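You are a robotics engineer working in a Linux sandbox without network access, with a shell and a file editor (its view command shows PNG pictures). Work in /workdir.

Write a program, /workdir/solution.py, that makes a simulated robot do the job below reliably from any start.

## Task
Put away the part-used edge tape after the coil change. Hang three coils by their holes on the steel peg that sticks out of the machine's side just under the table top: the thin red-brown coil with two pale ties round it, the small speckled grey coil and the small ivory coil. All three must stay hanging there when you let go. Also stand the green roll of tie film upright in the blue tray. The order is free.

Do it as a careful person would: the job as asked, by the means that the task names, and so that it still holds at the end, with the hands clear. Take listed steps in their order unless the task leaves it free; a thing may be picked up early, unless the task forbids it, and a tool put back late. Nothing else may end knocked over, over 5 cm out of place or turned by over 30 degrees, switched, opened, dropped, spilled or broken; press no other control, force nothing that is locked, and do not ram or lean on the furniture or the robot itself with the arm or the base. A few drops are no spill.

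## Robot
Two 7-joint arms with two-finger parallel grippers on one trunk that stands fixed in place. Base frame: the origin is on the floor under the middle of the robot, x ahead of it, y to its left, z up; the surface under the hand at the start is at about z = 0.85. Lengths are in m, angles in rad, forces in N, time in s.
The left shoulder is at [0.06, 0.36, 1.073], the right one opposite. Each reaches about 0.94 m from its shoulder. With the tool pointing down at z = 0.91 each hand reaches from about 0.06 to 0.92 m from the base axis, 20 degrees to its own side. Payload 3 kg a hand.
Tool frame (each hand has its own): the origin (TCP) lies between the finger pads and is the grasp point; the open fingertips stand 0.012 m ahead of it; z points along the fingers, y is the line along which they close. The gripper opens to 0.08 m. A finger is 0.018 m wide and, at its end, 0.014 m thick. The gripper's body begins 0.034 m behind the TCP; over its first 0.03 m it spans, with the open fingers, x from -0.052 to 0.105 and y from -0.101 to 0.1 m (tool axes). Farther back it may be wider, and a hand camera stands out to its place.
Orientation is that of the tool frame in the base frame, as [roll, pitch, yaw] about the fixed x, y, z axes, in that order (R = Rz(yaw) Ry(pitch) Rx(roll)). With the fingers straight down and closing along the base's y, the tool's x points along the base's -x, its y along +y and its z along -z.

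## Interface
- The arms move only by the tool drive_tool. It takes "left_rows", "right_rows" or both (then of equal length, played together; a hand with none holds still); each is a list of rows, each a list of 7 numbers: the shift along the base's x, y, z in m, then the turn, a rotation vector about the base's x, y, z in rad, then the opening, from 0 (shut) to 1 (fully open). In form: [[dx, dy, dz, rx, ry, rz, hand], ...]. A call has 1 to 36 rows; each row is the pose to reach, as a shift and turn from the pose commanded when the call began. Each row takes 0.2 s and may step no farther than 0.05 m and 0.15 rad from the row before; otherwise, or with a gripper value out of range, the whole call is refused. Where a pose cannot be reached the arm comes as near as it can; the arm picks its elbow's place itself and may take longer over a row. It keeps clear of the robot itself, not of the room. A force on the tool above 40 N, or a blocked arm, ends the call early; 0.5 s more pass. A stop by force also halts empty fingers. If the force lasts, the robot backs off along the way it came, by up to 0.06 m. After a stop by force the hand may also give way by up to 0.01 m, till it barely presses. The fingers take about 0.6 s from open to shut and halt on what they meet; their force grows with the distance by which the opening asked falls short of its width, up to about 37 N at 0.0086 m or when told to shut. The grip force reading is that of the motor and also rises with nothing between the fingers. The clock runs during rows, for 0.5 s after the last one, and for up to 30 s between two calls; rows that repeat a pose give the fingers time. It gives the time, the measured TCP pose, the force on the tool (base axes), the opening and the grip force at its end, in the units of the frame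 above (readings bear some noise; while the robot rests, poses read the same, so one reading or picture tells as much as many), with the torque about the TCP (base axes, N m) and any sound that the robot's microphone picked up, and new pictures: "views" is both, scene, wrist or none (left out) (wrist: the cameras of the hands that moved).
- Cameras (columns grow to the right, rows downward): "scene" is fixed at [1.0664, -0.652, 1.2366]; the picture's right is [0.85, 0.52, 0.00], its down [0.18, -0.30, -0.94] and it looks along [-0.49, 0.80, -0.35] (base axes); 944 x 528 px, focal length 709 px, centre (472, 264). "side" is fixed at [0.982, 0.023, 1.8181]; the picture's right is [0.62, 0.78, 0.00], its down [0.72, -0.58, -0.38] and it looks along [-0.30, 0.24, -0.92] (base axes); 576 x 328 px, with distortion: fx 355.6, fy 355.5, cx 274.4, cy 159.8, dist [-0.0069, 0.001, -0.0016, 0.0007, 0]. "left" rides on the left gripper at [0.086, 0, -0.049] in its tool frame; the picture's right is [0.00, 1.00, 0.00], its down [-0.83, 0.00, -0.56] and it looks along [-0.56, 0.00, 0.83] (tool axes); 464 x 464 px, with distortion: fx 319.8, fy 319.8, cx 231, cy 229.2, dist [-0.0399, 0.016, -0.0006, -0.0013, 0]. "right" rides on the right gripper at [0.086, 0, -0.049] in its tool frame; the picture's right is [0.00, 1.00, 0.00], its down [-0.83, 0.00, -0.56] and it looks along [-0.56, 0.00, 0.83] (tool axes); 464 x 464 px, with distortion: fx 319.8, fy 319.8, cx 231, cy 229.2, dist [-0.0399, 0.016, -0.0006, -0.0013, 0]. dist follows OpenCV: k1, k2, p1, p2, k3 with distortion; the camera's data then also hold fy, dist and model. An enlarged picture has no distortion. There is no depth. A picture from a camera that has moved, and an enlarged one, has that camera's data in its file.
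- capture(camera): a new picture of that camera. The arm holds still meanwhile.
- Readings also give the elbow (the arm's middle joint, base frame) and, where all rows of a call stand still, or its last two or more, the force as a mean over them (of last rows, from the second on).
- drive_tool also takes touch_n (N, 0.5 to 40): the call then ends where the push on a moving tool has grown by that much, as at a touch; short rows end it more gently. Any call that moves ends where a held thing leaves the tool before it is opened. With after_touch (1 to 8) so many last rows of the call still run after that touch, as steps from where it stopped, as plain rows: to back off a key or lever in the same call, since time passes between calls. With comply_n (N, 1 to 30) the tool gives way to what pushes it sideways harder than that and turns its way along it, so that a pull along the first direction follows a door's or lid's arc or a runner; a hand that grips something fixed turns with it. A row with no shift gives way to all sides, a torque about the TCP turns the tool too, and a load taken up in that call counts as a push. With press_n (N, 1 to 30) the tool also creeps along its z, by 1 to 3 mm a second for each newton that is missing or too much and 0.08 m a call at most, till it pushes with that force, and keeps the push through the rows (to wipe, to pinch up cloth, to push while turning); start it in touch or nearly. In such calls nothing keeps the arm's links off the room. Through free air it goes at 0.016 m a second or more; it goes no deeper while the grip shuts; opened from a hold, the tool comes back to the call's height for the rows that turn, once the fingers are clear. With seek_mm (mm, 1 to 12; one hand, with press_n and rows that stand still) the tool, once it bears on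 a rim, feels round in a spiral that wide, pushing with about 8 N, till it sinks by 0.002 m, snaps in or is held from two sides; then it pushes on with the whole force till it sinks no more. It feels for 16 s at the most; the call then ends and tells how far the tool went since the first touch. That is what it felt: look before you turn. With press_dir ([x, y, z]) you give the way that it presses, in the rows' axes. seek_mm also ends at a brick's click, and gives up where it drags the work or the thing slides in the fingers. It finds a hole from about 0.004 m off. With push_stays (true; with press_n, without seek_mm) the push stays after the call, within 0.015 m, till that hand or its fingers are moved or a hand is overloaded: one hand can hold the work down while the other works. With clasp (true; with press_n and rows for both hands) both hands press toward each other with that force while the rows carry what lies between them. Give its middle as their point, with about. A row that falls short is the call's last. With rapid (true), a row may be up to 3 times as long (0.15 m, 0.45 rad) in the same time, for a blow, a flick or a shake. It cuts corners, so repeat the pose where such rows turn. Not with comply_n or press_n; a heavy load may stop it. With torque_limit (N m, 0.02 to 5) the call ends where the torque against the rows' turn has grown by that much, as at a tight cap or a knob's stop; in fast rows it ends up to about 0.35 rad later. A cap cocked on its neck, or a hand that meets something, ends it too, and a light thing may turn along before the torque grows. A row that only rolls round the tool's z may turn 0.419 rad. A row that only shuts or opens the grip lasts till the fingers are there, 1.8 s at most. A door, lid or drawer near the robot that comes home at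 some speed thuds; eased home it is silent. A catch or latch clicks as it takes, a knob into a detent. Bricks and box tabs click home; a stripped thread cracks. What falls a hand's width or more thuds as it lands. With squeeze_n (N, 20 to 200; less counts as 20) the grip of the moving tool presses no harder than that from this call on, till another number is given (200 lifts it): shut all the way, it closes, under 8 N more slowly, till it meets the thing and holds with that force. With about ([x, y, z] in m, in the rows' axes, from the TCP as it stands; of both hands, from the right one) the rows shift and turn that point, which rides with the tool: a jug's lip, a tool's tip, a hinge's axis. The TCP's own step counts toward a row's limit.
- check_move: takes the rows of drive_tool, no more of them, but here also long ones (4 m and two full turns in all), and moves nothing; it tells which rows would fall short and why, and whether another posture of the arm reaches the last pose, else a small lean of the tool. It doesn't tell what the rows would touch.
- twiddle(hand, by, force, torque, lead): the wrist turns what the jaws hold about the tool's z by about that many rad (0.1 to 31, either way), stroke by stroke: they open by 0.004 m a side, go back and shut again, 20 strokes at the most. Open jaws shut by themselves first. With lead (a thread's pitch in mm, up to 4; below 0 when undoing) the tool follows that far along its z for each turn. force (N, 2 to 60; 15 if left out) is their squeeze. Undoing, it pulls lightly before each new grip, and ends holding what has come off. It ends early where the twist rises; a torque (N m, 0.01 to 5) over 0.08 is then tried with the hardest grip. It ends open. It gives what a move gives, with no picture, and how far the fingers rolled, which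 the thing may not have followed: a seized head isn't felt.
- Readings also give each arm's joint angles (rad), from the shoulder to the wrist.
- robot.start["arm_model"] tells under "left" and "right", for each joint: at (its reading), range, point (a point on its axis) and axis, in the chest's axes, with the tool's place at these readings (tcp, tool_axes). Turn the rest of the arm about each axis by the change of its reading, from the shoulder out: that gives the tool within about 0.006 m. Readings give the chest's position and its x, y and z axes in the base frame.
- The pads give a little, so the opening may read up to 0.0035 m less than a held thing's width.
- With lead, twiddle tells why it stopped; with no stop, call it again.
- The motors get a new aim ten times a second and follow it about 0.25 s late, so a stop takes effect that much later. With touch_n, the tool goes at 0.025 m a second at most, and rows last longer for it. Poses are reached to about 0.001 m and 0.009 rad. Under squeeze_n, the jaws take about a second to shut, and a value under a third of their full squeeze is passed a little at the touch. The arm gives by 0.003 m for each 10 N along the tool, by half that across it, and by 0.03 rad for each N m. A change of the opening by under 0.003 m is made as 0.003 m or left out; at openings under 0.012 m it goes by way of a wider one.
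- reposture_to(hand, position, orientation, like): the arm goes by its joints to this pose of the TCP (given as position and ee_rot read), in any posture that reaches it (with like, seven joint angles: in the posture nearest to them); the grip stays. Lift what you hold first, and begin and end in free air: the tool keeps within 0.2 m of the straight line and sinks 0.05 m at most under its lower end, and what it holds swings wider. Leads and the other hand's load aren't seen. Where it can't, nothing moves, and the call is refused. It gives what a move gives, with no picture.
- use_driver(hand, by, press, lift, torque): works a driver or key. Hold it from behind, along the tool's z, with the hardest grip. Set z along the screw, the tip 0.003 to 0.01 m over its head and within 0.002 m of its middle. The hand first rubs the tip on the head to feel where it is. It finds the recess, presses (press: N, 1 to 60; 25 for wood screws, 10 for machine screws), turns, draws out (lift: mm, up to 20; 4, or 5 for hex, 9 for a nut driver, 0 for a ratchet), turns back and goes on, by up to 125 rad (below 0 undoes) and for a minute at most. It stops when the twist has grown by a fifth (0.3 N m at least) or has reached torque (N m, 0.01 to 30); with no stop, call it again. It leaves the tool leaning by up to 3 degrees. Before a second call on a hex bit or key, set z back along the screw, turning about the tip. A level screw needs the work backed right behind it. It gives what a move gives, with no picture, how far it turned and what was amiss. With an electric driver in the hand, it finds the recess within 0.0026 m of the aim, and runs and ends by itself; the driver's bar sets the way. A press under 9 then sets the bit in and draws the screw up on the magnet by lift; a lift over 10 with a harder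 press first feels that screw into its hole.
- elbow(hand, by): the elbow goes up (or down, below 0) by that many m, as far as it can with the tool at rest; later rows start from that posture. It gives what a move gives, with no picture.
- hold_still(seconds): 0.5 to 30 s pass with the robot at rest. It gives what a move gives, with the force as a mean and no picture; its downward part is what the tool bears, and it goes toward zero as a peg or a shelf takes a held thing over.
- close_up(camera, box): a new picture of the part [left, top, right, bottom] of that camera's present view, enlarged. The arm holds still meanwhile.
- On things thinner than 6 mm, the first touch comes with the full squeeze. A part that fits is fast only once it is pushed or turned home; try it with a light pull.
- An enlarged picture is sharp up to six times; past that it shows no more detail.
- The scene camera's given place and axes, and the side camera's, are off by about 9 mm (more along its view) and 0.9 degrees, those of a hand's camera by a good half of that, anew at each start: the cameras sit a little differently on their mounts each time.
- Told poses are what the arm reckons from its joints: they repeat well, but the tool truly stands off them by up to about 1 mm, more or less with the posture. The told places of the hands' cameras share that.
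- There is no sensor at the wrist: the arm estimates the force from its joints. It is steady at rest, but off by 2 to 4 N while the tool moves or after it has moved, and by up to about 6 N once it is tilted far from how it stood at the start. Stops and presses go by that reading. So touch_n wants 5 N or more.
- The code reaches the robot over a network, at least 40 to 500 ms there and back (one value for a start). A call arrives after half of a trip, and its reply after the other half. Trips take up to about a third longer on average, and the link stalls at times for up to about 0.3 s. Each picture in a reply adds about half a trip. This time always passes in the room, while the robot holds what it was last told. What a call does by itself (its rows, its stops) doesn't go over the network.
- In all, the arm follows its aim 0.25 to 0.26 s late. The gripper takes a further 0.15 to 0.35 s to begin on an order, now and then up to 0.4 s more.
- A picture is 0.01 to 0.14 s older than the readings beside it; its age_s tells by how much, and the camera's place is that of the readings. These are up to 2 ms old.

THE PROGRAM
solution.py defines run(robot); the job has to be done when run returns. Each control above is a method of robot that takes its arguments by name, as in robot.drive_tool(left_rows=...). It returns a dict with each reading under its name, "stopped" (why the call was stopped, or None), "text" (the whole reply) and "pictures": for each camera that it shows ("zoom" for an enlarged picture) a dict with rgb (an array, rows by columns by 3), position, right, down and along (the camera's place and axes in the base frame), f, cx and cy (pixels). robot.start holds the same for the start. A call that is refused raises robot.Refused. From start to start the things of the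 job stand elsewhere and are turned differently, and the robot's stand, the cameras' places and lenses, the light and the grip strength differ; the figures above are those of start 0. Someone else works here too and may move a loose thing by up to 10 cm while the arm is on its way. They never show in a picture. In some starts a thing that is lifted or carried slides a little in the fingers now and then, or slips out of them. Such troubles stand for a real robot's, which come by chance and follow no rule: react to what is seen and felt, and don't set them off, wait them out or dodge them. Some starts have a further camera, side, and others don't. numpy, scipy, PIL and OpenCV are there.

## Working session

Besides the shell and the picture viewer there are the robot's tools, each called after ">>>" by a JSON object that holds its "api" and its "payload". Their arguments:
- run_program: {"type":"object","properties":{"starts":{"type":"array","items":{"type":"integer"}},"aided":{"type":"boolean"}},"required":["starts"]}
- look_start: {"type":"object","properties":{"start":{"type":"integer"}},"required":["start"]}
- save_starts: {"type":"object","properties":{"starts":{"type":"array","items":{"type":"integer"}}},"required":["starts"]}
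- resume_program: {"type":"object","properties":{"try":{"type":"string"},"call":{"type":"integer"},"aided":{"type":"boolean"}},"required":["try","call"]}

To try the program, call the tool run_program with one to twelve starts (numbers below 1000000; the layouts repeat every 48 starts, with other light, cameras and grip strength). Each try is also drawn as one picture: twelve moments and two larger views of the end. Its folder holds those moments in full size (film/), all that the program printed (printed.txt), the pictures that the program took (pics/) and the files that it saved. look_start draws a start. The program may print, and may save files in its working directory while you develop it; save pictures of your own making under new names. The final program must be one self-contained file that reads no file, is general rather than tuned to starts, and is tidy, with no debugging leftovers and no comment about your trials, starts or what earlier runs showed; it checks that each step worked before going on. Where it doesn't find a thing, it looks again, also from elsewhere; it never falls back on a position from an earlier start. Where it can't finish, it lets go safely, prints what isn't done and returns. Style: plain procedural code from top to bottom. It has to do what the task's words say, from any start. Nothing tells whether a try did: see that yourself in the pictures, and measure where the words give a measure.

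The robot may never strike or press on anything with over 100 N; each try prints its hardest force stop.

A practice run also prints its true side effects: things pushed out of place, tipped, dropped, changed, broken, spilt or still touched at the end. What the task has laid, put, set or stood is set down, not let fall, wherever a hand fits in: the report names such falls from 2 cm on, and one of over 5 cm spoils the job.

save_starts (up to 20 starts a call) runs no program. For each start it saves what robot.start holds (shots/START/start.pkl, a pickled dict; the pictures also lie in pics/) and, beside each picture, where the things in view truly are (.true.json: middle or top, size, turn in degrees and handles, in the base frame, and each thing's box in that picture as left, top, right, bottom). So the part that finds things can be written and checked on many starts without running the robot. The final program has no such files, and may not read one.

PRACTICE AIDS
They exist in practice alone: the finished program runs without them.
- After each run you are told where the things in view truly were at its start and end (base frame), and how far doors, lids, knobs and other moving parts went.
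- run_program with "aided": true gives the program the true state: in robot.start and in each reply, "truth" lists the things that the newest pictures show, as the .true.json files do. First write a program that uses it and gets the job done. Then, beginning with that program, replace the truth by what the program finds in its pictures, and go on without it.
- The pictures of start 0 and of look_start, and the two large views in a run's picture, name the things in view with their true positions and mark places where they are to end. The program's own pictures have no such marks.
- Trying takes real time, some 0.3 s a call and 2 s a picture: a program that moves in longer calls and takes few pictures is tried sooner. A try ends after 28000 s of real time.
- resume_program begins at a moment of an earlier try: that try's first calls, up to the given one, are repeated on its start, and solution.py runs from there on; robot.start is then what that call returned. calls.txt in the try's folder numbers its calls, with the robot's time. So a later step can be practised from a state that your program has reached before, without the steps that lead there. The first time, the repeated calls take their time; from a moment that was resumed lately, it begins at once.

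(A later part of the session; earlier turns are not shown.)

>>> {"api": "run_program", "payload": {"starts": [116,19,99,60,115,126,127,128,129,130,131], "aided": true}}

```text
start 116: the program ran to its end; ended at 462 s after 197 calls; force stops 0; side effects: coil brown on the floor; picture: runs/026_start116/film.png
truly, at the start (base frame, m): red-brown tape coil middle [0.501, 0.032, 0.861], turned -136.0 degrees; coil peg top [0.507, -0.271, 0.757], turned -45.0 degrees; small grey tape coil middle [0.67, -0.199, 0.859], turned 100.0 degrees; small ivory tape coil middle [0.785, 0.078, 0.866], turned -135.0 degrees; green tie film roll middle [0.864, 0.2, 0.886], turned 129.0 degrees; offcut tray top [0.578, 0.274, 0.854], turned -45.0 degrees; blue offcut tray middle [0.578, 0.274, 0.872], turned -45.0 degrees; tape offcut middle [0.549, 0.249, 0.854], turned -45.0 degrees; tape offcut middle [0.575, 0.258, 0.854], turned -45.0 degrees; tape offcut middle [0.588, 0.283, 0.854], turned -45.0 degrees; tape offcut middle [0.614, 0.293, 0.854], turned -45.0 degrees; lid middle [0.778, 0.439, 0.974], turned 135.0 degrees; glue pellet jar middle [0.778, 0.439, 0.914], turned 135.0 degrees; part label middle [0.905, -0.325, 0.868], turned -135.0 degrees; oak drawer panel middle [0.905, -0.325, 0.859], turned -135.0 degrees; hard felt pad middle [0.863, -0.099, 0.862], turned -55.0 degrees
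truly, at the end (base frame, m): red-brown tape coil middle [0.458, -0.668, 0.011], turned 103.0 degrees; coil peg top [0.507, -0.271, 0.757], turned -45.0 degrees; small grey tape coil middle [0.533, -0.244, 0.679], turned -70.0 degrees; small ivory tape coil middle [0.51, -0.268, 0.691], turned -44.0 degrees; green tie film roll middle [0.575, 0.275, 0.891], turned 130.0 degrees; offcut tray top [0.578, 0.274, 0.854], turned -45.0 degrees
setback in hang_coil grey: it slipped
setback in hang_coil red: it sags and pries the fingers apart
setback in hang_coil red: it slipped
setback in hang_coil ivory: it slipped
not done: the red coil doesn't hang on the peg
t 462, 43 pictures

start 19: the program ran to its end; ended at 404 s after 186 calls; force stops 0; side effects: none; picture: runs/026_start19/film.png
truly, at the start (base frame, m): red-brown tape coil middle [0.44, 0.035, 0.861], turned -126.0 degrees; coil peg top [0.507, -0.271, 0.757], turned -45.0 degrees; small grey tape coil middle [0.66, -0.141, 0.859], turned -45.0 degrees; small ivory tape coil middle [0.815, 0.058, 0.866], turned 44.0 degrees; green tie film roll middle [0.931, 0.322, 0.886], turned -52.0 degrees; offcut tray top [0.646, 0.289, 0.854], turned -103.0 degrees; blue offcut tray middle [0.646, 0.289, 0.872], turned -103.0 degrees; tape offcut middle [0.631, 0.283, 0.854], turned -103.0 degrees; tape offcut middle [0.609, 0.301, 0.854], turned -103.0 degrees; tape offcut middle [0.659, 0.285, 0.854], turned -103.0 degrees; lid middle [0.778, 0.439, 0.974], turned 135.0 degrees; tape offcut middle [0.681, 0.268, 0.854], turned -103.0 degrees; glue pellet jar middle [0.778, 0.439, 0.914], turned 135.0 degrees; part label middle [0.905, -0.325, 0.868], turned -135.0 degrees; oak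 drawer panel middle [0.905, -0.325, 0.859], turned -135.0 degrees; steel measuring cup middle [0.87, 0.474, 0.89], turned -135.0 degrees
truly, at the end (base frame, m): red-brown tape coil middle [0.513, -0.265, 0.658], turned -42.0 degrees; coil peg top [0.507, -0.271, 0.757], turned -45.0 degrees; small grey tape coil middle [0.532, -0.246, 0.679], turned 127.0 degrees; small ivory tape coil middle [0.488, -0.289, 0.693], turned 136.0 degrees; green tie film roll middle [0.646, 0.291, 0.891], turned -73.0 degrees; offcut tray top [0.646, 0.289, 0.854], turned -103.0 degrees
truly, parts that move: edge cleaner spray bottle trigger turns from 0 (shut) to 20 (open) degrees: -0 at the start, -0 to -0 on the way, -0 at the end
setback in hang_coil grey: the grip failed
setback in hang_coil red: it sags and pries the fingers apart
setback in hang_coil ivory: it slipped
setback in stand_roll roll: it slipped
t 404, 36 pictures

start 99: the program ran to its end; ended at 370 s after 168 calls; force stops 0; side effects: none; picture: runs/026_start99/film.png
truly, at the start (base frame, m): red-brown tape coil middle [0.525, 0.197, 0.861], turned 57.0 degrees; coil peg top [0.578, -0.129, 0.757], turned -45.0 degrees; small grey tape coil middle [0.721, -0.019, 0.859], turned -25.0 degrees; small ivory tape coil middle [0.847, 0.256, 0.866], turned -37.0 degrees; green tie film roll middle [0.92, 0.502, 0.886], turned -154.0 degrees; offcut tray top [0.696, 0.441, 0.854], turned -15.0 degrees; tape offcut middle [0.683, 0.406, 0.854], turned -15.0 degrees; blue offcut tray middle [0.696, 0.441, 0.872], turned -15.0 degrees; tape offcut middle [0.701, 0.427, 0.854], turned -15.0 degrees; tape offcut middle [0.7, 0.455, 0.854], turned -15.0 degrees; tape offcut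 middle [0.718, 0.476, 0.854], turned -15.0 degrees; lid middle [0.848, 0.58, 0.974], turned 135.0 degrees
truly, at the end (base frame, m): red-brown tape coil middle [0.587, -0.12, 0.658], turned 136.0 degrees; coil peg top [0.578, -0.129, 0.757], turned -45.0 degrees; small grey tape coil middle [0.606, -0.101, 0.679], turned 127.0 degrees; small ivory tape coil middle [0.561, -0.146, 0.693], turned -39.0 degrees; green tie film roll middle [0.695, 0.443, 0.891], turned -146.0 degrees; offcut tray top [0.696, 0.441, 0.854], turned -15.0 degrees
truly, parts that move: orange tape tip turns from -60 (shut) to 60 (open) degrees: -0 at the start, -0 to -0 on the way, -0 at the end; edge cleaner spray bottle trigger turns from 0 (shut) to 20 (open) degrees: -0 at the start, -0 to -0 on the way, -0 at the end
setback in hang_coil grey: it is no longer where it was
t 370, 35 pictures

start 60: the program ran to its end; ended at 426 s after 198 calls; force stops 0; side effects: none; picture: runs/026_start60/film.png
truly, at the start (base frame, m): red-brown tape coil middle [0.516, 0.346, 0.861], turned -135.0 degrees; coil peg top [0.542, 0.047, 0.757], turned -45.0 degrees; small grey tape coil middle [0.698, 0.118, 0.859], turned 132.0 degrees; small ivory tape coil middle [0.82, 0.396, 0.866], turned -135.0 degrees; green tie film roll middle [0.924, 0.5, 0.886], turned 80.0 degrees; offcut tray top [0.681, 0.629, 0.854], turned 149.0 degrees; tape offcut middle [0.65, 0.602, 0.854], turned 148.0 degrees; tape offcut middle [0.673, 0.617, 0.854], turned 148.0 degrees; blue offcut tray middle [0.681, 0.629, 0.872], turned 149.0 degrees; tape offcut middle [0.68, 0.644, 0.854], turned 148.0 degrees; tape offcut middle [0.703, 0.66, 0.854], turned 149.0 degrees
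truly, at the end (base frame, m): red-brown tape coil middle [0.549, 0.055, 0.658], turned -45.0 degrees; coil peg top [0.542, 0.047, 0.757], turned -45.0 degrees; small grey tape coil middle [0.573, 0.078, 0.678], turned -65.0 degrees; small ivory tape coil middle [0.527, 0.032, 0.693], turned -45.0 degrees; green tie film roll middle [0.68, 0.63, 0.891], turned 85.0 degrees; offcut tray top [0.681, 0.629, 0.854], turned 149.0 degrees
truly, parts that move: orange tape tip turns from -60 (shut) to 60 (open) degrees: -0 at the start, -0 to -0 on the way, -0 at the end; loose tape end turns from -60 (shut) to 60 (open) degrees: -0 at the start, -0 to -0 on the way, -0 at the end; edge cleaner spray bottle trigger turns from 0 (shut) to 20 (open) degrees: -0 at the start, -0 to -0 on the way, -0 at the end
setback in hang_coil grey: the grip failed
setback in hang_coil grey: it slipped
setback in hang_coil grey: it slipped
setback in hang_coil ivory: it slipped
t 426, 38 pictures

start 115: the program ran to its end; ended at 342 s after 147 calls; force stops 0; side effects: none; picture: runs/026_start115/film.png
truly, at the start (base frame, m): red-brown tape coil middle [0.44, 0.035, 0.861], turned -126.0 degrees; coil peg top [0.507, -0.271, 0.757], turned -45.0 degrees; small grey tape coil middle [0.66, -0.141, 0.859], turned -45.0 degrees; small ivory tape coil middle [0.815, 0.058, 0.866], turned 44.0 degrees; green tie film roll middle [0.931, 0.322, 0.886], turned -52.0 degrees; offcut tray top [0.646, 0.289, 0.854], turned -103.0 degrees; blue offcut tray middle [0.646, 0.289, 0.872], turned -103.0 degrees; tape offcut middle [0.631, 0.283, 0.854], turned -103.0 degrees; tape offcut middle [0.609, 0.301, 0.854], turned -103.0 degrees; tape offcut middle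 [0.659, 0.285, 0.854], turned -103.0 degrees; tape offcut middle [0.681, 0.268, 0.854], turned -103.0 degrees; lid middle [0.778, 0.439, 0.974], turned 135.0 degrees; glue pellet jar middle [0.778, 0.439, 0.914], turned 135.0 degrees; hard felt pad middle [0.863, -0.099, 0.862], turned -55.0 degrees; part label middle [0.905, -0.325, 0.868], turned -135.0 degrees; oak drawer panel middle [0.905, -0.325, 0.859], turned -135.0 degrees
truly, at the end (base frame, m): red-brown tape coil middle [0.516, -0.262, 0.658], turned -44.0 degrees; coil peg top [0.507, -0.271, 0.757], turned -45.0 degrees; small grey tape coil middle [0.534, -0.243, 0.678], turned 125.0 degrees; small ivory tape coil middle [0.491, -0.287, 0.693], turned 136.0 degrees; green tie film roll middle [0.643, 0.288, 0.891], turned -67.0 degrees; offcut tray top [0.646, 0.289, 0.854], turned -103.0 degrees
truly, parts that move: edge cleaner spray bottle trigger turns from 0 (shut) to 20 (open) degrees: -0 at the start, -0 to -0 on the way, -0 at the end
setback in hang_coil grey: it slipped
t 342, 30 pictures

start 126: the program ran to its end; ended at 418 s after 160 calls; force stops 0; side effects: none; picture: runs/026_start126/film.png
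truly, at the start (base frame, m): red-brown tape coil middle [0.441, 0.26, 0.861], turned -152.0 degrees; coil peg top [0.507, -0.059, 0.757], turned -45.0 degrees; small grey tape coil middle [0.683, -0.004, 0.859], turned 93.0 degrees; small ivory tape coil middle [0.808, 0.324, 0.866], turned -102.0 degrees; green tie film roll middle [0.89, 0.491, 0.886], turned -69.0 degrees; offcut tray top [0.643, 0.446, 0.854], turned -131.0 degrees; tape offcut middle [0.616, 0.473, 0.854], turned -131.0 degrees; tape offcut middle [0.627, 0.448, 0.854], turned -131.0 degrees; blue offcut tray middle [0.643, 0.446, 0.872], turned -131.0 degrees; tape offcut middle [0.653, 0.436, 0.854], turned -131.0 degrees; tape offcut middle [0.664, 0.411, 0.854], turned -131.0 degrees; lid middle [0.778, 0.651, 0.974], turned 135.0 degrees; glue pellet jar middle [0.778, 0.651, 0.914], turned 135.0 degrees; part label middle [0.905, -0.113, 0.868], turned -135.0 degrees; oak drawer panel middle [0.905, -0.113, 0.859], turned -135.0 degrees; hard felt pad middle [0.863, 0.113, 0.862], turned -55.0 degrees
truly, at the end (base frame, m): red-brown tape coil middle [0.512, -0.054, 0.658], turned -48.0 degrees; coil peg top [0.507, -0.059, 0.757], turned -45.0 degrees; small grey tape coil middle [0.532, -0.034, 0.679], turned 143.0 degrees; small ivory tape coil middle [0.49, -0.076, 0.693], turned -49.0 degrees; green tie film roll middle [0.642, 0.444, 0.891], turned -69.0 degrees; offcut tray top [0.643, 0.446, 0.854], turned -131.0 degrees
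truly, parts that move: orange tape tip turns from -60 (shut) to 60 (open) degrees: -0 at the start, -0 to -0 on the way, -0 at the end; loose tape end turns from -60 (shut) to 60 (open) degrees: -0 at the start, -0 to -0 on the way, -0 at the end; edge cleaner spray bottle trigger turns from 0 (shut) to 20 (open) degrees: -0 at the start, -0 to -0 on the way, -0 at the end
setback in hang_coil red: the grip failed
t 418, 32 pictures

start 127: the program ran to its end; ended at 460 s after 180 calls; force stops 0; side effects: none; picture: runs/026_start127/film.png
truly, at the start (base frame, m): red-brown tape coil middle [0.481, 0.311, 0.861], turned -135.0 degrees; coil peg top [0.507, 0.012, 0.757], turned -45.0 degrees; small grey tape coil middle [0.703, 0.049, 0.859], turned -114.0 degrees; small ivory tape coil middle [0.784, 0.346, 0.866], turned 145.0 degrees; green tie film roll middle [0.943, 0.413, 0.886], turned -75.0 degrees; offcut tray top [0.682, 0.549, 0.854], turned -108.0 degrees; tape offcut middle [0.647, 0.563, 0.854], turned -108.0 degrees; tape offcut middle [0.668, 0.545, 0.854], turned -108.0 degrees; blue offcut tray middle [0.682, 0.549, 0.872], turned -108.0 degrees; tape offcut middle [0.695, 0.544, 0.854], turned -108.0 degrees; tape offcut middle [0.716, 0.525, 0.854], turned -108.0 degrees
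truly, at the end (base frame, m): red-brown tape coil middle [0.513, 0.018, 0.658], turned -46.0 degrees; coil peg top [0.507, 0.012, 0.757], turned -45.0 degrees; small grey tape coil middle [0.532, 0.037, 0.679], turned -42.0 degrees; small ivory tape coil middle [0.489, -0.006, 0.693], turned 142.0 degrees; green tie film roll middle [0.68, 0.55, 0.891], turned -90.0 degrees; offcut tray top [0.682, 0.549, 0.854], turned -108.0 degrees
truly, parts that move: orange tape tip turns from -60 (shut) to 60 (open) degrees: -0 at the start, -0 to -0 on the way, -0 at the end; loose tape end turns from -60 (shut) to 60 (open) degrees: -0 at the start, -0 to -0 on the way, -0 at the end
setback in hang_coil grey: the grip failed
setback in hang_coil ivory: it slipped
t 460, 36 pictures

start 128: the program ran to its end; ended at 408 s after 185 calls; force stops 0; side effects: none; picture: runs/026_start128/film.png
truly, at the start (base frame, m): red-brown tape coil middle [0.576, 0.118, 0.861], turned -127.0 degrees; coil peg top [0.578, -0.129, 0.757], turned -45.0 degrees; small grey tape coil middle [0.776, -0.055, 0.859], turned 128.0 degrees; small ivory tape coil middle [0.883, 0.213, 0.866], turned 131.0 degrees; green tie film roll middle [0.97, 0.464, 0.886], turned 74.0 degrees; offcut tray top [0.668, 0.424, 0.854], turned 26.0 degrees; blue offcut tray middle [0.668, 0.424, 0.872], turned 26.0 degrees; tape offcut middle [0.662, 0.437, 0.854], turned 26.0 degrees; tape offcut middle [0.662, 0.465, 0.854], turned 26.0 degrees; tape offcut middle [0.681, 0.417, 0.854], turned 26.0 degrees; tape offcut middle [0.682, 0.389, 0.854], turned 26.0 degrees; lid middle [0.849, 0.58, 0.974], turned 135.0 degrees; glue pellet jar middle [0.849, 0.58, 0.914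], turned 135.0 degrees
truly, at the end (base frame, m): red-brown tape coil middle [0.584, -0.123, 0.658], turned -44.0 degrees; coil peg top [0.578, -0.129, 0.757], turned -45.0 degrees; small grey tape coil middle [0.609, -0.098, 0.678], turned -74.0 degrees; small ivory tape coil middle [0.561, -0.146, 0.693], turned 153.0 degrees; green tie film roll middle [0.668, 0.427, 0.891], turned 71.0 degrees; offcut tray top [0.668, 0.424, 0.854], turned 26.0 degrees
truly, parts that move: orange tape tip turns from -60 (shut) to 60 (open) degrees: -0 at the start, -0 to -0 on the way, -0 at the end; loose tape end turns from -60 (shut) to 60 (open) degrees: -0 at the start, -0 to -0 on the way, -0 at the end; edge cleaner spray bottle trigger turns from 0 (shut) to 20 (open) degrees: -0 at the start, -0 to -0 on the way, -0 at the end
setback in hang_coil grey: it slipped
setback in hang_coil grey: the grip failed
setback in hang_coil ivory: it slipped
t 408, 36 pictures

start 129: the program ran to its end; ended at 338 s after 151 calls; force stops 0; side effects: none; picture: runs/026_start129/film.png
truly, at the start (base frame, m): red-brown tape coil middle [0.552, 0.24, 0.861], turned -135.0 degrees; coil peg top [0.578, -0.059, 0.757], turned -45.0 degrees; small grey tape coil middle [0.729, 0.025, 0.859], turned -170.0 degrees; small ivory tape coil middle [0.851, 0.296, 0.866], turned -118.0 degrees; green tie film roll middle [0.892, 0.545, 0.886], turned 139.0 degrees; offcut tray top [0.677, 0.464, 0.854], turned 86.0 degrees; tape offcut middle [0.639, 0.48, 0.854], turned 86.0 degrees; tape offcut middle [0.664, 0.466, 0.854], turned 86.0 degrees; blue offcut tray middle [0.677, 0.464, 0.872], turned 86.0 degrees; tape offcut middle [0.691, 0.472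, 0.854], turned 86.0 degrees; tape offcut middle [0.715, 0.458, 0.854], turned 86.0 degrees
truly, at the end (base frame, m): red-brown tape coil middle [0.58, -0.056, 0.659], turned -46.0 degrees; coil peg top [0.578, -0.059, 0.757], turned -45.0 degrees; small grey tape coil middle [0.601, -0.035, 0.679], turned -47.0 degrees; small ivory tape coil middle [0.559, -0.076, 0.692], turned -45.0 degrees; green tie film roll middle [0.677, 0.464, 0.891], turned 94.0 degrees; offcut tray top [0.677, 0.464, 0.854], turned 86.0 degrees
truly, parts that move: orange tape tip turns from -60 (shut) to 60 (open) degrees: -0 at the start, -0 to -0 on the way, -0 at the end; edge cleaner spray bottle trigger turns from 0 (shut) to 20 (open) degrees: -0 at the start, -0 to -0 on the way, -0 at the end
t 338, 30 pictures

start 130: the program ran to its end; ended at 442 s after 206 calls; force stops 0; side effects: none; picture: runs/026_start130/film.png
truly, at the start (base frame, m): red-brown tape coil middle [0.587, 0.346, 0.861], turned -135.0 degrees; coil peg top [0.613, 0.047, 0.757], turned -45.0 degrees; small grey tape coil middle [0.837, 0.095, 0.859], turned 52.0 degrees; small ivory tape coil middle [0.891, 0.396, 0.866], turned -135.0 degrees; green tie film roll middle [0.931, 0.546, 0.886], turned -51.0 degrees; offcut tray top [0.787, 0.639, 0.854], turned 51.0 degrees; blue offcut tray middle [0.787, 0.639, 0.872], turned 51.0 degrees; tape offcut middle [0.777, 0.648, 0.854], turned 51.0 degrees; tape offcut middle [0.815, 0.613, 0.854], turned 51.0 degrees; tape offcut middle [0.764, 0.673, 0.854], turned 51.0 degrees; tape offcut middle [0.803, 0.638, 0.854], turned 51.0 degrees
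truly, at the end (base frame, m): red-brown tape coil middle [0.616, 0.05, 0.659], turned -46.0 degrees; coil peg top [0.613, 0.047, 0.757], turned -45.0 degrees; small grey tape coil middle [0.638, 0.072, 0.679], turned 136.0 degrees; small ivory tape coil middle [0.594, 0.031, 0.692], turned -46.0 degrees; green tie film roll middle [0.788, 0.636, 0.891], turned -59.0 degrees; offcut tray top [0.787, 0.639, 0.854], turned 51.0 degrees
truly, parts that move: edge cleaner spray bottle trigger turns from 0 (shut) to 20 (open) degrees: -0 at the start, -0 to -0 on the way, -0 at the end
setback in hang_coil grey: it slipped
setback in hang_coil ivory: it slipped
setback in stand_roll roll: it isn't where and as it was thought to be
t 442, 41 pictures

start 131: the program ran to its end; ended at 315 s after 128 calls; force stops 0; side effects: none; picture: runs/026_start131/film.png
truly, at the start (base frame, m): red-brown tape coil middle [0.481, 0.028, 0.861], turned -135.0 degrees; coil peg top [0.507, -0.271, 0.757], turned -45.0 degrees; small grey tape coil middle [0.685, -0.235, 0.859], turned 127.0 degrees; small ivory tape coil middle [0.812, 0.079, 0.866], turned 143.0 degrees; green tie film roll middle [0.885, 0.358, 0.886], turned 131.0 degrees; offcut tray top [0.642, 0.311, 0.854], turned -92.0 degrees; tape offcut middle [0.604, 0.315, 0.854], turned -92.0 degrees; blue offcut tray middle [0.642, 0.311, 0.872], turned -92.0 degrees; tape offcut middle [0.629, 0.302, 0.854], turned -92.0 degrees; tape offcut middle [0.656, 0.31, 0.854], turned -92.0 degrees; tape offcut middle [0.681, 0.297, 0.854], turned -92.0 degrees; lid middle [0.778, 0.438, 0.974], turned 135.0 degrees; glue pellet jar middle [0.778, 0.438, 0.914], turned 135.0 degrees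; part label middle [0.905, -0.325, 0.868], turned -135.0 degrees; hard felt pad middle [0.863, -0.099, 0.862], turned -55.0 degrees; oak drawer panel middle [0.905, -0.325, 0.859], turned -135.0 degrees
truly, at the end (base frame, m): red-brown tape coil middle [0.512, -0.266, 0.658], turned -44.0 degrees; coil peg top [0.507, -0.271, 0.757], turned -45.0 degrees; small grey tape coil middle [0.532, -0.246, 0.678], turned -54.0 degrees; small ivory tape coil middle [0.49, -0.289, 0.692], turned -56.0 degrees; green tie film roll middle [0.643, 0.31, 0.891], turned 132.0 degrees; offcut tray top [0.642, 0.311, 0.854], turned -92.0 degrees
truly, parts that move: edge cleaner spray bottle trigger turns from 0 (shut) to 20 (open) degrees: -0 at the start, -0 to -0 on the way, -0 at the end
t 315, 26 pictures
```

```bash
cd /workdir; ls; ls runs | tail -20; wc -l dev/p_*.py solution.py; cat dev/build.sh
```

```text
dev
pics
runs
shots
solution.py
start0
viz
025_start116
025_start117
025_start118
025_start119
025_start120
025_start121
025_start122
025_start123
025_start125
026_start115
026_start116
026_start126
026_start127
026_start128
026_start129
026_start130
026_start131
026_start19
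026_start60
026_start99
    51 dev/p_head.py
   322 dev/p_job.py
   224 dev/p_job0.py
   144 dev/p_look.py
   212 dev/p_motion.py
   236 dev/p_plan.py
   422 dev/p_see.py
    41 dev/p_trace.py
    22 dev/p_truth.py
  1428 solution.py
  3102 total
#!/bin/bash
# build.sh dev | final
cd /workdir
cat dev/p_head.py > /tmp/all.py; sed -n '1,$p' dev/p_motion.py >> /tmp/all.py; cat dev/p_see.py dev/p_look.py dev/p_plan.py dev/p_job.py >> /tmp/all.py
if [ "$1" = final ]; then grep -v '#DEV' /tmp/all.py > solution.py; else cat /tmp/all.py dev/p_trace.py $2 > solution.py; fi
python3 -c "import ast;ast.parse(open('solution.py').read())" && wc -l solution.py
```

```bash
cd /workdir; cat dev/p_job.py
```

```text
# ---------------------------------------------------------------- taking, carrying and setting down

def approach(robot, hand, grip, gap):
    """Bring the open hand to wait before a grip, and take a picture there."""
    p, axes = grip
    make_way_for(robot, hand)
    travel(robot, hand, overhead(hand, stand_off(p, axes)), axes)
    opening[hand] = gap / 0.08
    if not move(robot, hand, stand_off(p, axes)):
        world["failed grips"].append(grip)
        raise Setback("the hand didn't get down to it")
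    return picture(robot, hand)


def take(robot, hand, p, widths, squeeze):
    """Go in by feel and shut the fingers; the opening must come to lie between the two widths."""
    waiting, gap = aim[hand], 0.08 * opening[hand]
    axes = waiting[1]
    if feel(robot, hand, p, axes) or np.linalg.norm(pose(hand)[0] - p) < 0.005:
        set_fingers(robot, hand, 0, squeeze_n=squeeze)
        if widths[0] < width(hand) < widths[1]:
            return held.update(hand=hand, width=width(hand), gap=gap, trail=[aim[hand]])
    world["failed grips"].append((p, axes))
    set_fingers(robot, hand, gap)
    move(robot, hand, *waiting, step=0.02)
    raise Setback("the grip failed")


def carry(robot, path, **options):
    """Follow a path with a thing in the hand; True if nothing hindered it."""
    hand = held["hand"]
    free = follow(robot, hand, path, **options)
    reached = len(path) if free else np.argmin([np.linalg.norm(p - aim[hand][0]) for p, _ in path])
    held["trail"] += line(held["trail"][-1], path[0], 0.02) + path[1:reached]
    if width(hand) < held["width"] - 0.007 or "left the tool" in (readings["stopped"] or ""):
        raise Setback("it slipped")
    return free


def carry_to(robot, goal, step):
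    if not carry(robot, line(aim[held["hand"]], goal, step)):
        raise Setback("the way was blocked")


def carry_by_feel(robot, goal, force):
    return carry(robot, line(aim[held["hand"]], goal, 0.007), touch_n=force)


def carry_across(robot, way):
    """Lift the held thing and take it by the corners of a way. Steps down are taken by feel; a touch there
    means that the thing has slid in the fingers, and the rest of the way is made that much higher."""
    hand, slid = held["hand"], 0.0
    carry_to(robot, (at_height(aim[hand][0], way[0][0][2]), aim[hand][1]), 0.02)
    for before, corner in zip(way, way[1:]):
        if np.allclose(level(corner[0] - before[0]), 0) and corner[0][2] < before[0][2]:
            if not carry_by_feel(robot, raised(corner, -0.002), 6):
                slid = pose(hand)[0][2] - corner[0][2] + OVER_RIM
        carry_to(robot, raised(corner, slid), 0.03)


def let_go(robot):
    hand = held["hand"]
    set_fingers(robot, hand, held["gap"])
    held.clear()
    move(robot, hand, stand_off(*aim[hand]), step=0.02)
    rise(robot, hand)


def set_down(robot, goal, slide):
    """Lower the held thing till it bears, and let go if that is at the height where it should, given that
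    it may have slid so far in the fingers."""
    for force, slack in ((6, 0.004), (10, slide)):
        carry_by_feel(robot, raised(goal, -0.006), force)
        if pose(held["hand"])[0][2] < goal[0][2] + slack:
            return let_go(robot)
    raise Setback("something lies where it was to be set down")


def retrace(robot, path, **options):
    if path:
        follow(robot, held["hand"], line(aim[held["hand"]], path[0], 0.02) + path[1:], **options)


def recover(robot):
    """After a setback: take what is still held back to where it was picked up, and get the hands clear."""
    if held:
        hand, start, back = held["hand"], held["trail"][0], held["trail"][::-1]
        set_fingers(robot, hand, 0)
        if width(hand) > held["width"] / 2:
            far = list(takewhile(lambda at: np.linalg.norm(at[0] - start[0]) > 0.05, back))
            retrace(robot, far)
            retrace(robot, back[len(far):] + [raised(start, -0.004)], touch_n=7)
            let_go(robot)
        else:
            set_fingers(robot, hand, held["gap"])
            retrace(robot, list(takewhile(lambda at: at[0][2] < TABLE or inside_edge(at[0]) < -0.15, back)))
            held.clear()
    for hand in PARK:
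        rise(robot, hand)


# ---------------------------------------------------------------- the coils

def take_coil(robot, hand, name, grip):
    """Take a coil by its wall, if a last close look shows it where it was."""
    ring, expected = COILS[name], places[name]
    seen = find_coils(approach(robot, hand, grip, coil_gap(name)), [name], expected, 0.03, 0)
    if name not in seen or np.linalg.norm(seen[name] - expected) > 0.02:
        raise Setback("it is no longer where it was")
    take(robot, hand, grip[0] + seen[name] - expected, (ring["wall"] - 0.005, ring["wall"] + 0.006), 200)
    overhang = 0.05 - inside_edge(seen[name])
    if overhang > 0:
        carry(robot, line(aim[hand], (aim[hand][0] + overhang * world["inward"] + 0.002 * UP, grip[1]), 0.015))


def bring_nearer(robot, name):
    """With the left hand, lay a coil where the right hand reaches it."""
    spot = free_spot(name, COILS[name]["outer"], lambda c: max(np.linalg.norm(c - shoulder(hand)) for hand in PARK))
    plan = locate_coil(robot, "left", name) and plan_coil("left", name, spot, outward("left", spot), (0, 0.14, 0.28))
    if not plan:
        return False
    grip, way, goal = plan
    take_coil(robot, "left", name, grip)
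    carry_across(robot, way)
    set_down(robot, goal, 0.016)
    places[name] = spot
    return True


def aside():
    """How much farther right the hand has to keep before a peg that is close to the robot's own base."""
    return 1.4 * max(0.0, 0.45 - places["stud"][0])


def before_peg():
    """The right hand's pose over the floor before the peg, from which it swings down to it."""
    return at_height(on_peg(-0.11, right=0.05 + aside()), TABLE + 0.15), tool_axes(-world["inward"], -UP)


def swing_path(goal, like=None):
    """The right hand's way between pointing down before the peg and pointing along it."""
    q = posture("right", *goal) if like is None else inverse("right", *goal, like)
    if q is None:
        raise Setback("the peg is out of reach")
    path = joint_line("right", joints("right"), q)
    return line(aim["right"], path[0], 0.03) + path[1:-1] + [goal]


def free_length():
    """How much of the peg, counted from the stud, the next coil may use."""
    return PEG_LENGTH - 0.006 - sum(COILS[name]["height"] + 0.007 for name in COILS if name in world["done"])


def thread(robot, name, grasp):
    """Pass the held coil over the stud, lower it onto the rod, slide it to its place and let go."""
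    ring = COILS[name]

    def at(depth, above, right=0.0):
        return on_peg(depth - grasp, above - ring["inner"], mid_radius(name) + right), peg_axes()

    def lower(depth):
        """The height at which the coil comes to bear on the peg; else None."""
        touched = not carry_by_feel(robot, at(depth, -0.022), 6)
        return (pose("right")[0] - at(depth, 0)[0]) @ peg_axes()[:, 0] if touched else None

    def push(depth, above):
        """How deep the coil gets at this height."""
        carry_by_feel(robot, at(depth, above), 7)
        return (pose("right")[0] - at(0, above)[0]) @ peg_axes()[:, 2]

    over_stud, past_stud = max(0.034, ring["inner"] - 0.05), ring["height"] + 0.018
    if not carry(robot, swing_path(at(-0.06, over_stud, aside()), HANGING_POSTURE)):
        raise Setback("the way to the peg was blocked")
    carry_to(robot, at(-0.015, over_stud), 0.02)
    depth = push(past_stud, over_stud)
    if depth < past_stud - 0.012:
        raise Setback("it caught on the peg")
    above = lower(depth)
    if above is None:
        carry_to(robot, at(depth, 0.028), 0.015)
        depth = push(depth + 0.02, 0.028)
        above = lower(depth)
    for _ in range(3):
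        if above is None:
            raise Setback("it didn't come to bear on the peg")
        carry_to(robot, at(depth, above + 0.006), 0.01)
        depth, before = push(max(depth, free_length()), above + 0.006), above
        above = lower(depth)
        report('thread', name, np.array([depth, free_length(), before, -1 if above is None else above]), 0)  #DEV
        if above is not None and above > before - 0.007:
            break
    else:
        raise Setback("it didn't settle on the peg")
    set_fingers(robot, "right", held["gap"])
    held.clear()
    move(robot, "right", *at(-0.06, above), step=0.02)
    return depth - ring["height"]


def hangs(robot, name, depth):
    """Look at the peg from the front: does the coil hang there? Then swing the hand up again."""
    opening["right"] = 1.0
    viewpoint = on_peg(-0.14, 0.012, 0.04 + aside()), turn(UP, 3.5 * aside()) @ peg_axes()
    follow(robot, "right", swing_path(viewpoint, HANGING_POSTURE))
    hanging = shows_hanging(picture(robot, "right"), name, depth)
    follow(robot, "right", swing_path(before_peg()))
    rise(robot, "right")
    return hanging


def hang_coil(robot, name):
    """One try at a coil; True once it hangs."""
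    edge = at_height(on_peg(PEG_LENGTH, right=0.05), TABLE) + 0.09 * world["inward"]

    def plan(leans):
        return plan_coil("right", name, edge, world["inward"], leans)
    if name in places and not plan((0,)) and name not in world["brought"] and bring_nearer(robot, name):
        world["brought"].add(name)
    if not locate_coil(robot, "right", name):
        make_way_for(robot, "right")
        travel(robot, "right", *before_peg())
        return hangs(robot, name, free_length() - COILS[name]["height"])
    chosen = plan((0,)) or plan((0.14, 0.28))
    if not chosen:
        world["brought"].discard(name)
        raise Setback("the right hand can't take it where it lies")
    grip, way, _ = chosen
    take_coil(robot, "right", name, grip)
    carry_across(robot, way)
    if width("right") > held["width"] + 0.0015 and name not in world["sagged"]:
        world["sagged"].add(name)
        world["failed grips"].append(grip)
        raise Setback("it sags and pries the fingers apart")
    carry_to(robot, before_peg(), 0.04)
    if not hangs(robot, name, thread(robot, name, grip[0][2] - TABLE)):
        raise Setback("it isn't seen hanging")
    return True


# ---------------------------------------------------------------- the roll

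def stand_roll(robot, name):
    """One move with the roll; True once it is seen to stand in the tray."""
    locate_roll(robot)
    if world["roll axis"][2] > 0 and in_tray(places[name]):
        return True
    if world["roll axis"][2] == 0:
        attempt(robot, look_at_end)
    expected, axis, plan = places[name], world["roll axis"], plan_roll()
    if plan is None:
        raise Setback("there is no way to take it where it is")
    (grip, way, goal), place, place_axis = plan
    seen = find_roll(approach(robot, "left", grip, 0.08))
    if seen is not None:
        places[name], world["roll axis"] = seen
    if seen is None or np.linalg.norm(seen[0] - expected) > 0.02 or seen[1] @ axis < 0.97:
        raise Setback("it isn't where and as it was thought to be")
    take(robot, "left", grip[0] + seen[0] - expected, (2 * ROLL_RADIUS - 0.008, ROLL_HEIGHT + 0.003), 25)
    carry_across(robot, way)
    set_down(robot, goal, 0.03)
    places[name], world["roll axis"] = place, place_axis
    return False


# ---------------------------------------------------------------- the job

def attempt(robot, step, *details):
    """Run a step; after a setback make things safe and give False."""
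    try:
        return step(robot, *details)
    except (Setback, robot.Refused) as why:
        world["setbacks"].append("%s: %s" % (" ".join([step.__name__, *details]), why))
        print("setback in", world["setbacks"][-1])
        recover(robot)
        return False


def get_bearings(robot):
    survey(robot, THINGS)
    for hand in PARK:
        calibrate(robot, hand)
    survey(robot, THINGS)
    locate_peg(robot)
    return True


def put_away(robot, step, name):
    """Try a thing till it is done, can't be found, or the same setback keeps coming."""
    world["setbacks"] = []
    for tries in range(12):
        if attempt(robot, step, name):
            world["done"].append(name)
            return places.pop(name, None)
        if tries > 0 and name not in places or any(world["setbacks"].count(why) > 4 for why in world["setbacks"]):
            return


def run(robot):
    note(robot.start)
    held.clear()
    places.clear()
    world.clear()
    world.update({"done": [], "brought": set(), "sagged": set(), "failed grips": [], "setbacks": [], "roll axis": UP})
    for hand in PARK:
        arms[hand], aim[hand], opening[hand] = read_arm(robot.start, hand), pose(hand), 1.0
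    begin(robot)  #DEV

    if any(attempt(robot, get_bearings) for _ in range(3)):
        for name in sorted(COILS, key=lambda name: np.linalg.norm(places.get(name, 9 * UP) - places["stud"])):
            put_away(robot, hang_coil, name)
        put_away(robot, stand_roll, "roll")
    for hand in PARK:
        attempt(robot, park, hand)

    for name in COILS:
        if name not in world["done"]:
            print("not done: the %s coil doesn't hang on the peg" % name)
    if "roll" not in world["done"]:
        print("not done: the green roll doesn't stand in the tray")
    finish(robot)  #DEV
```

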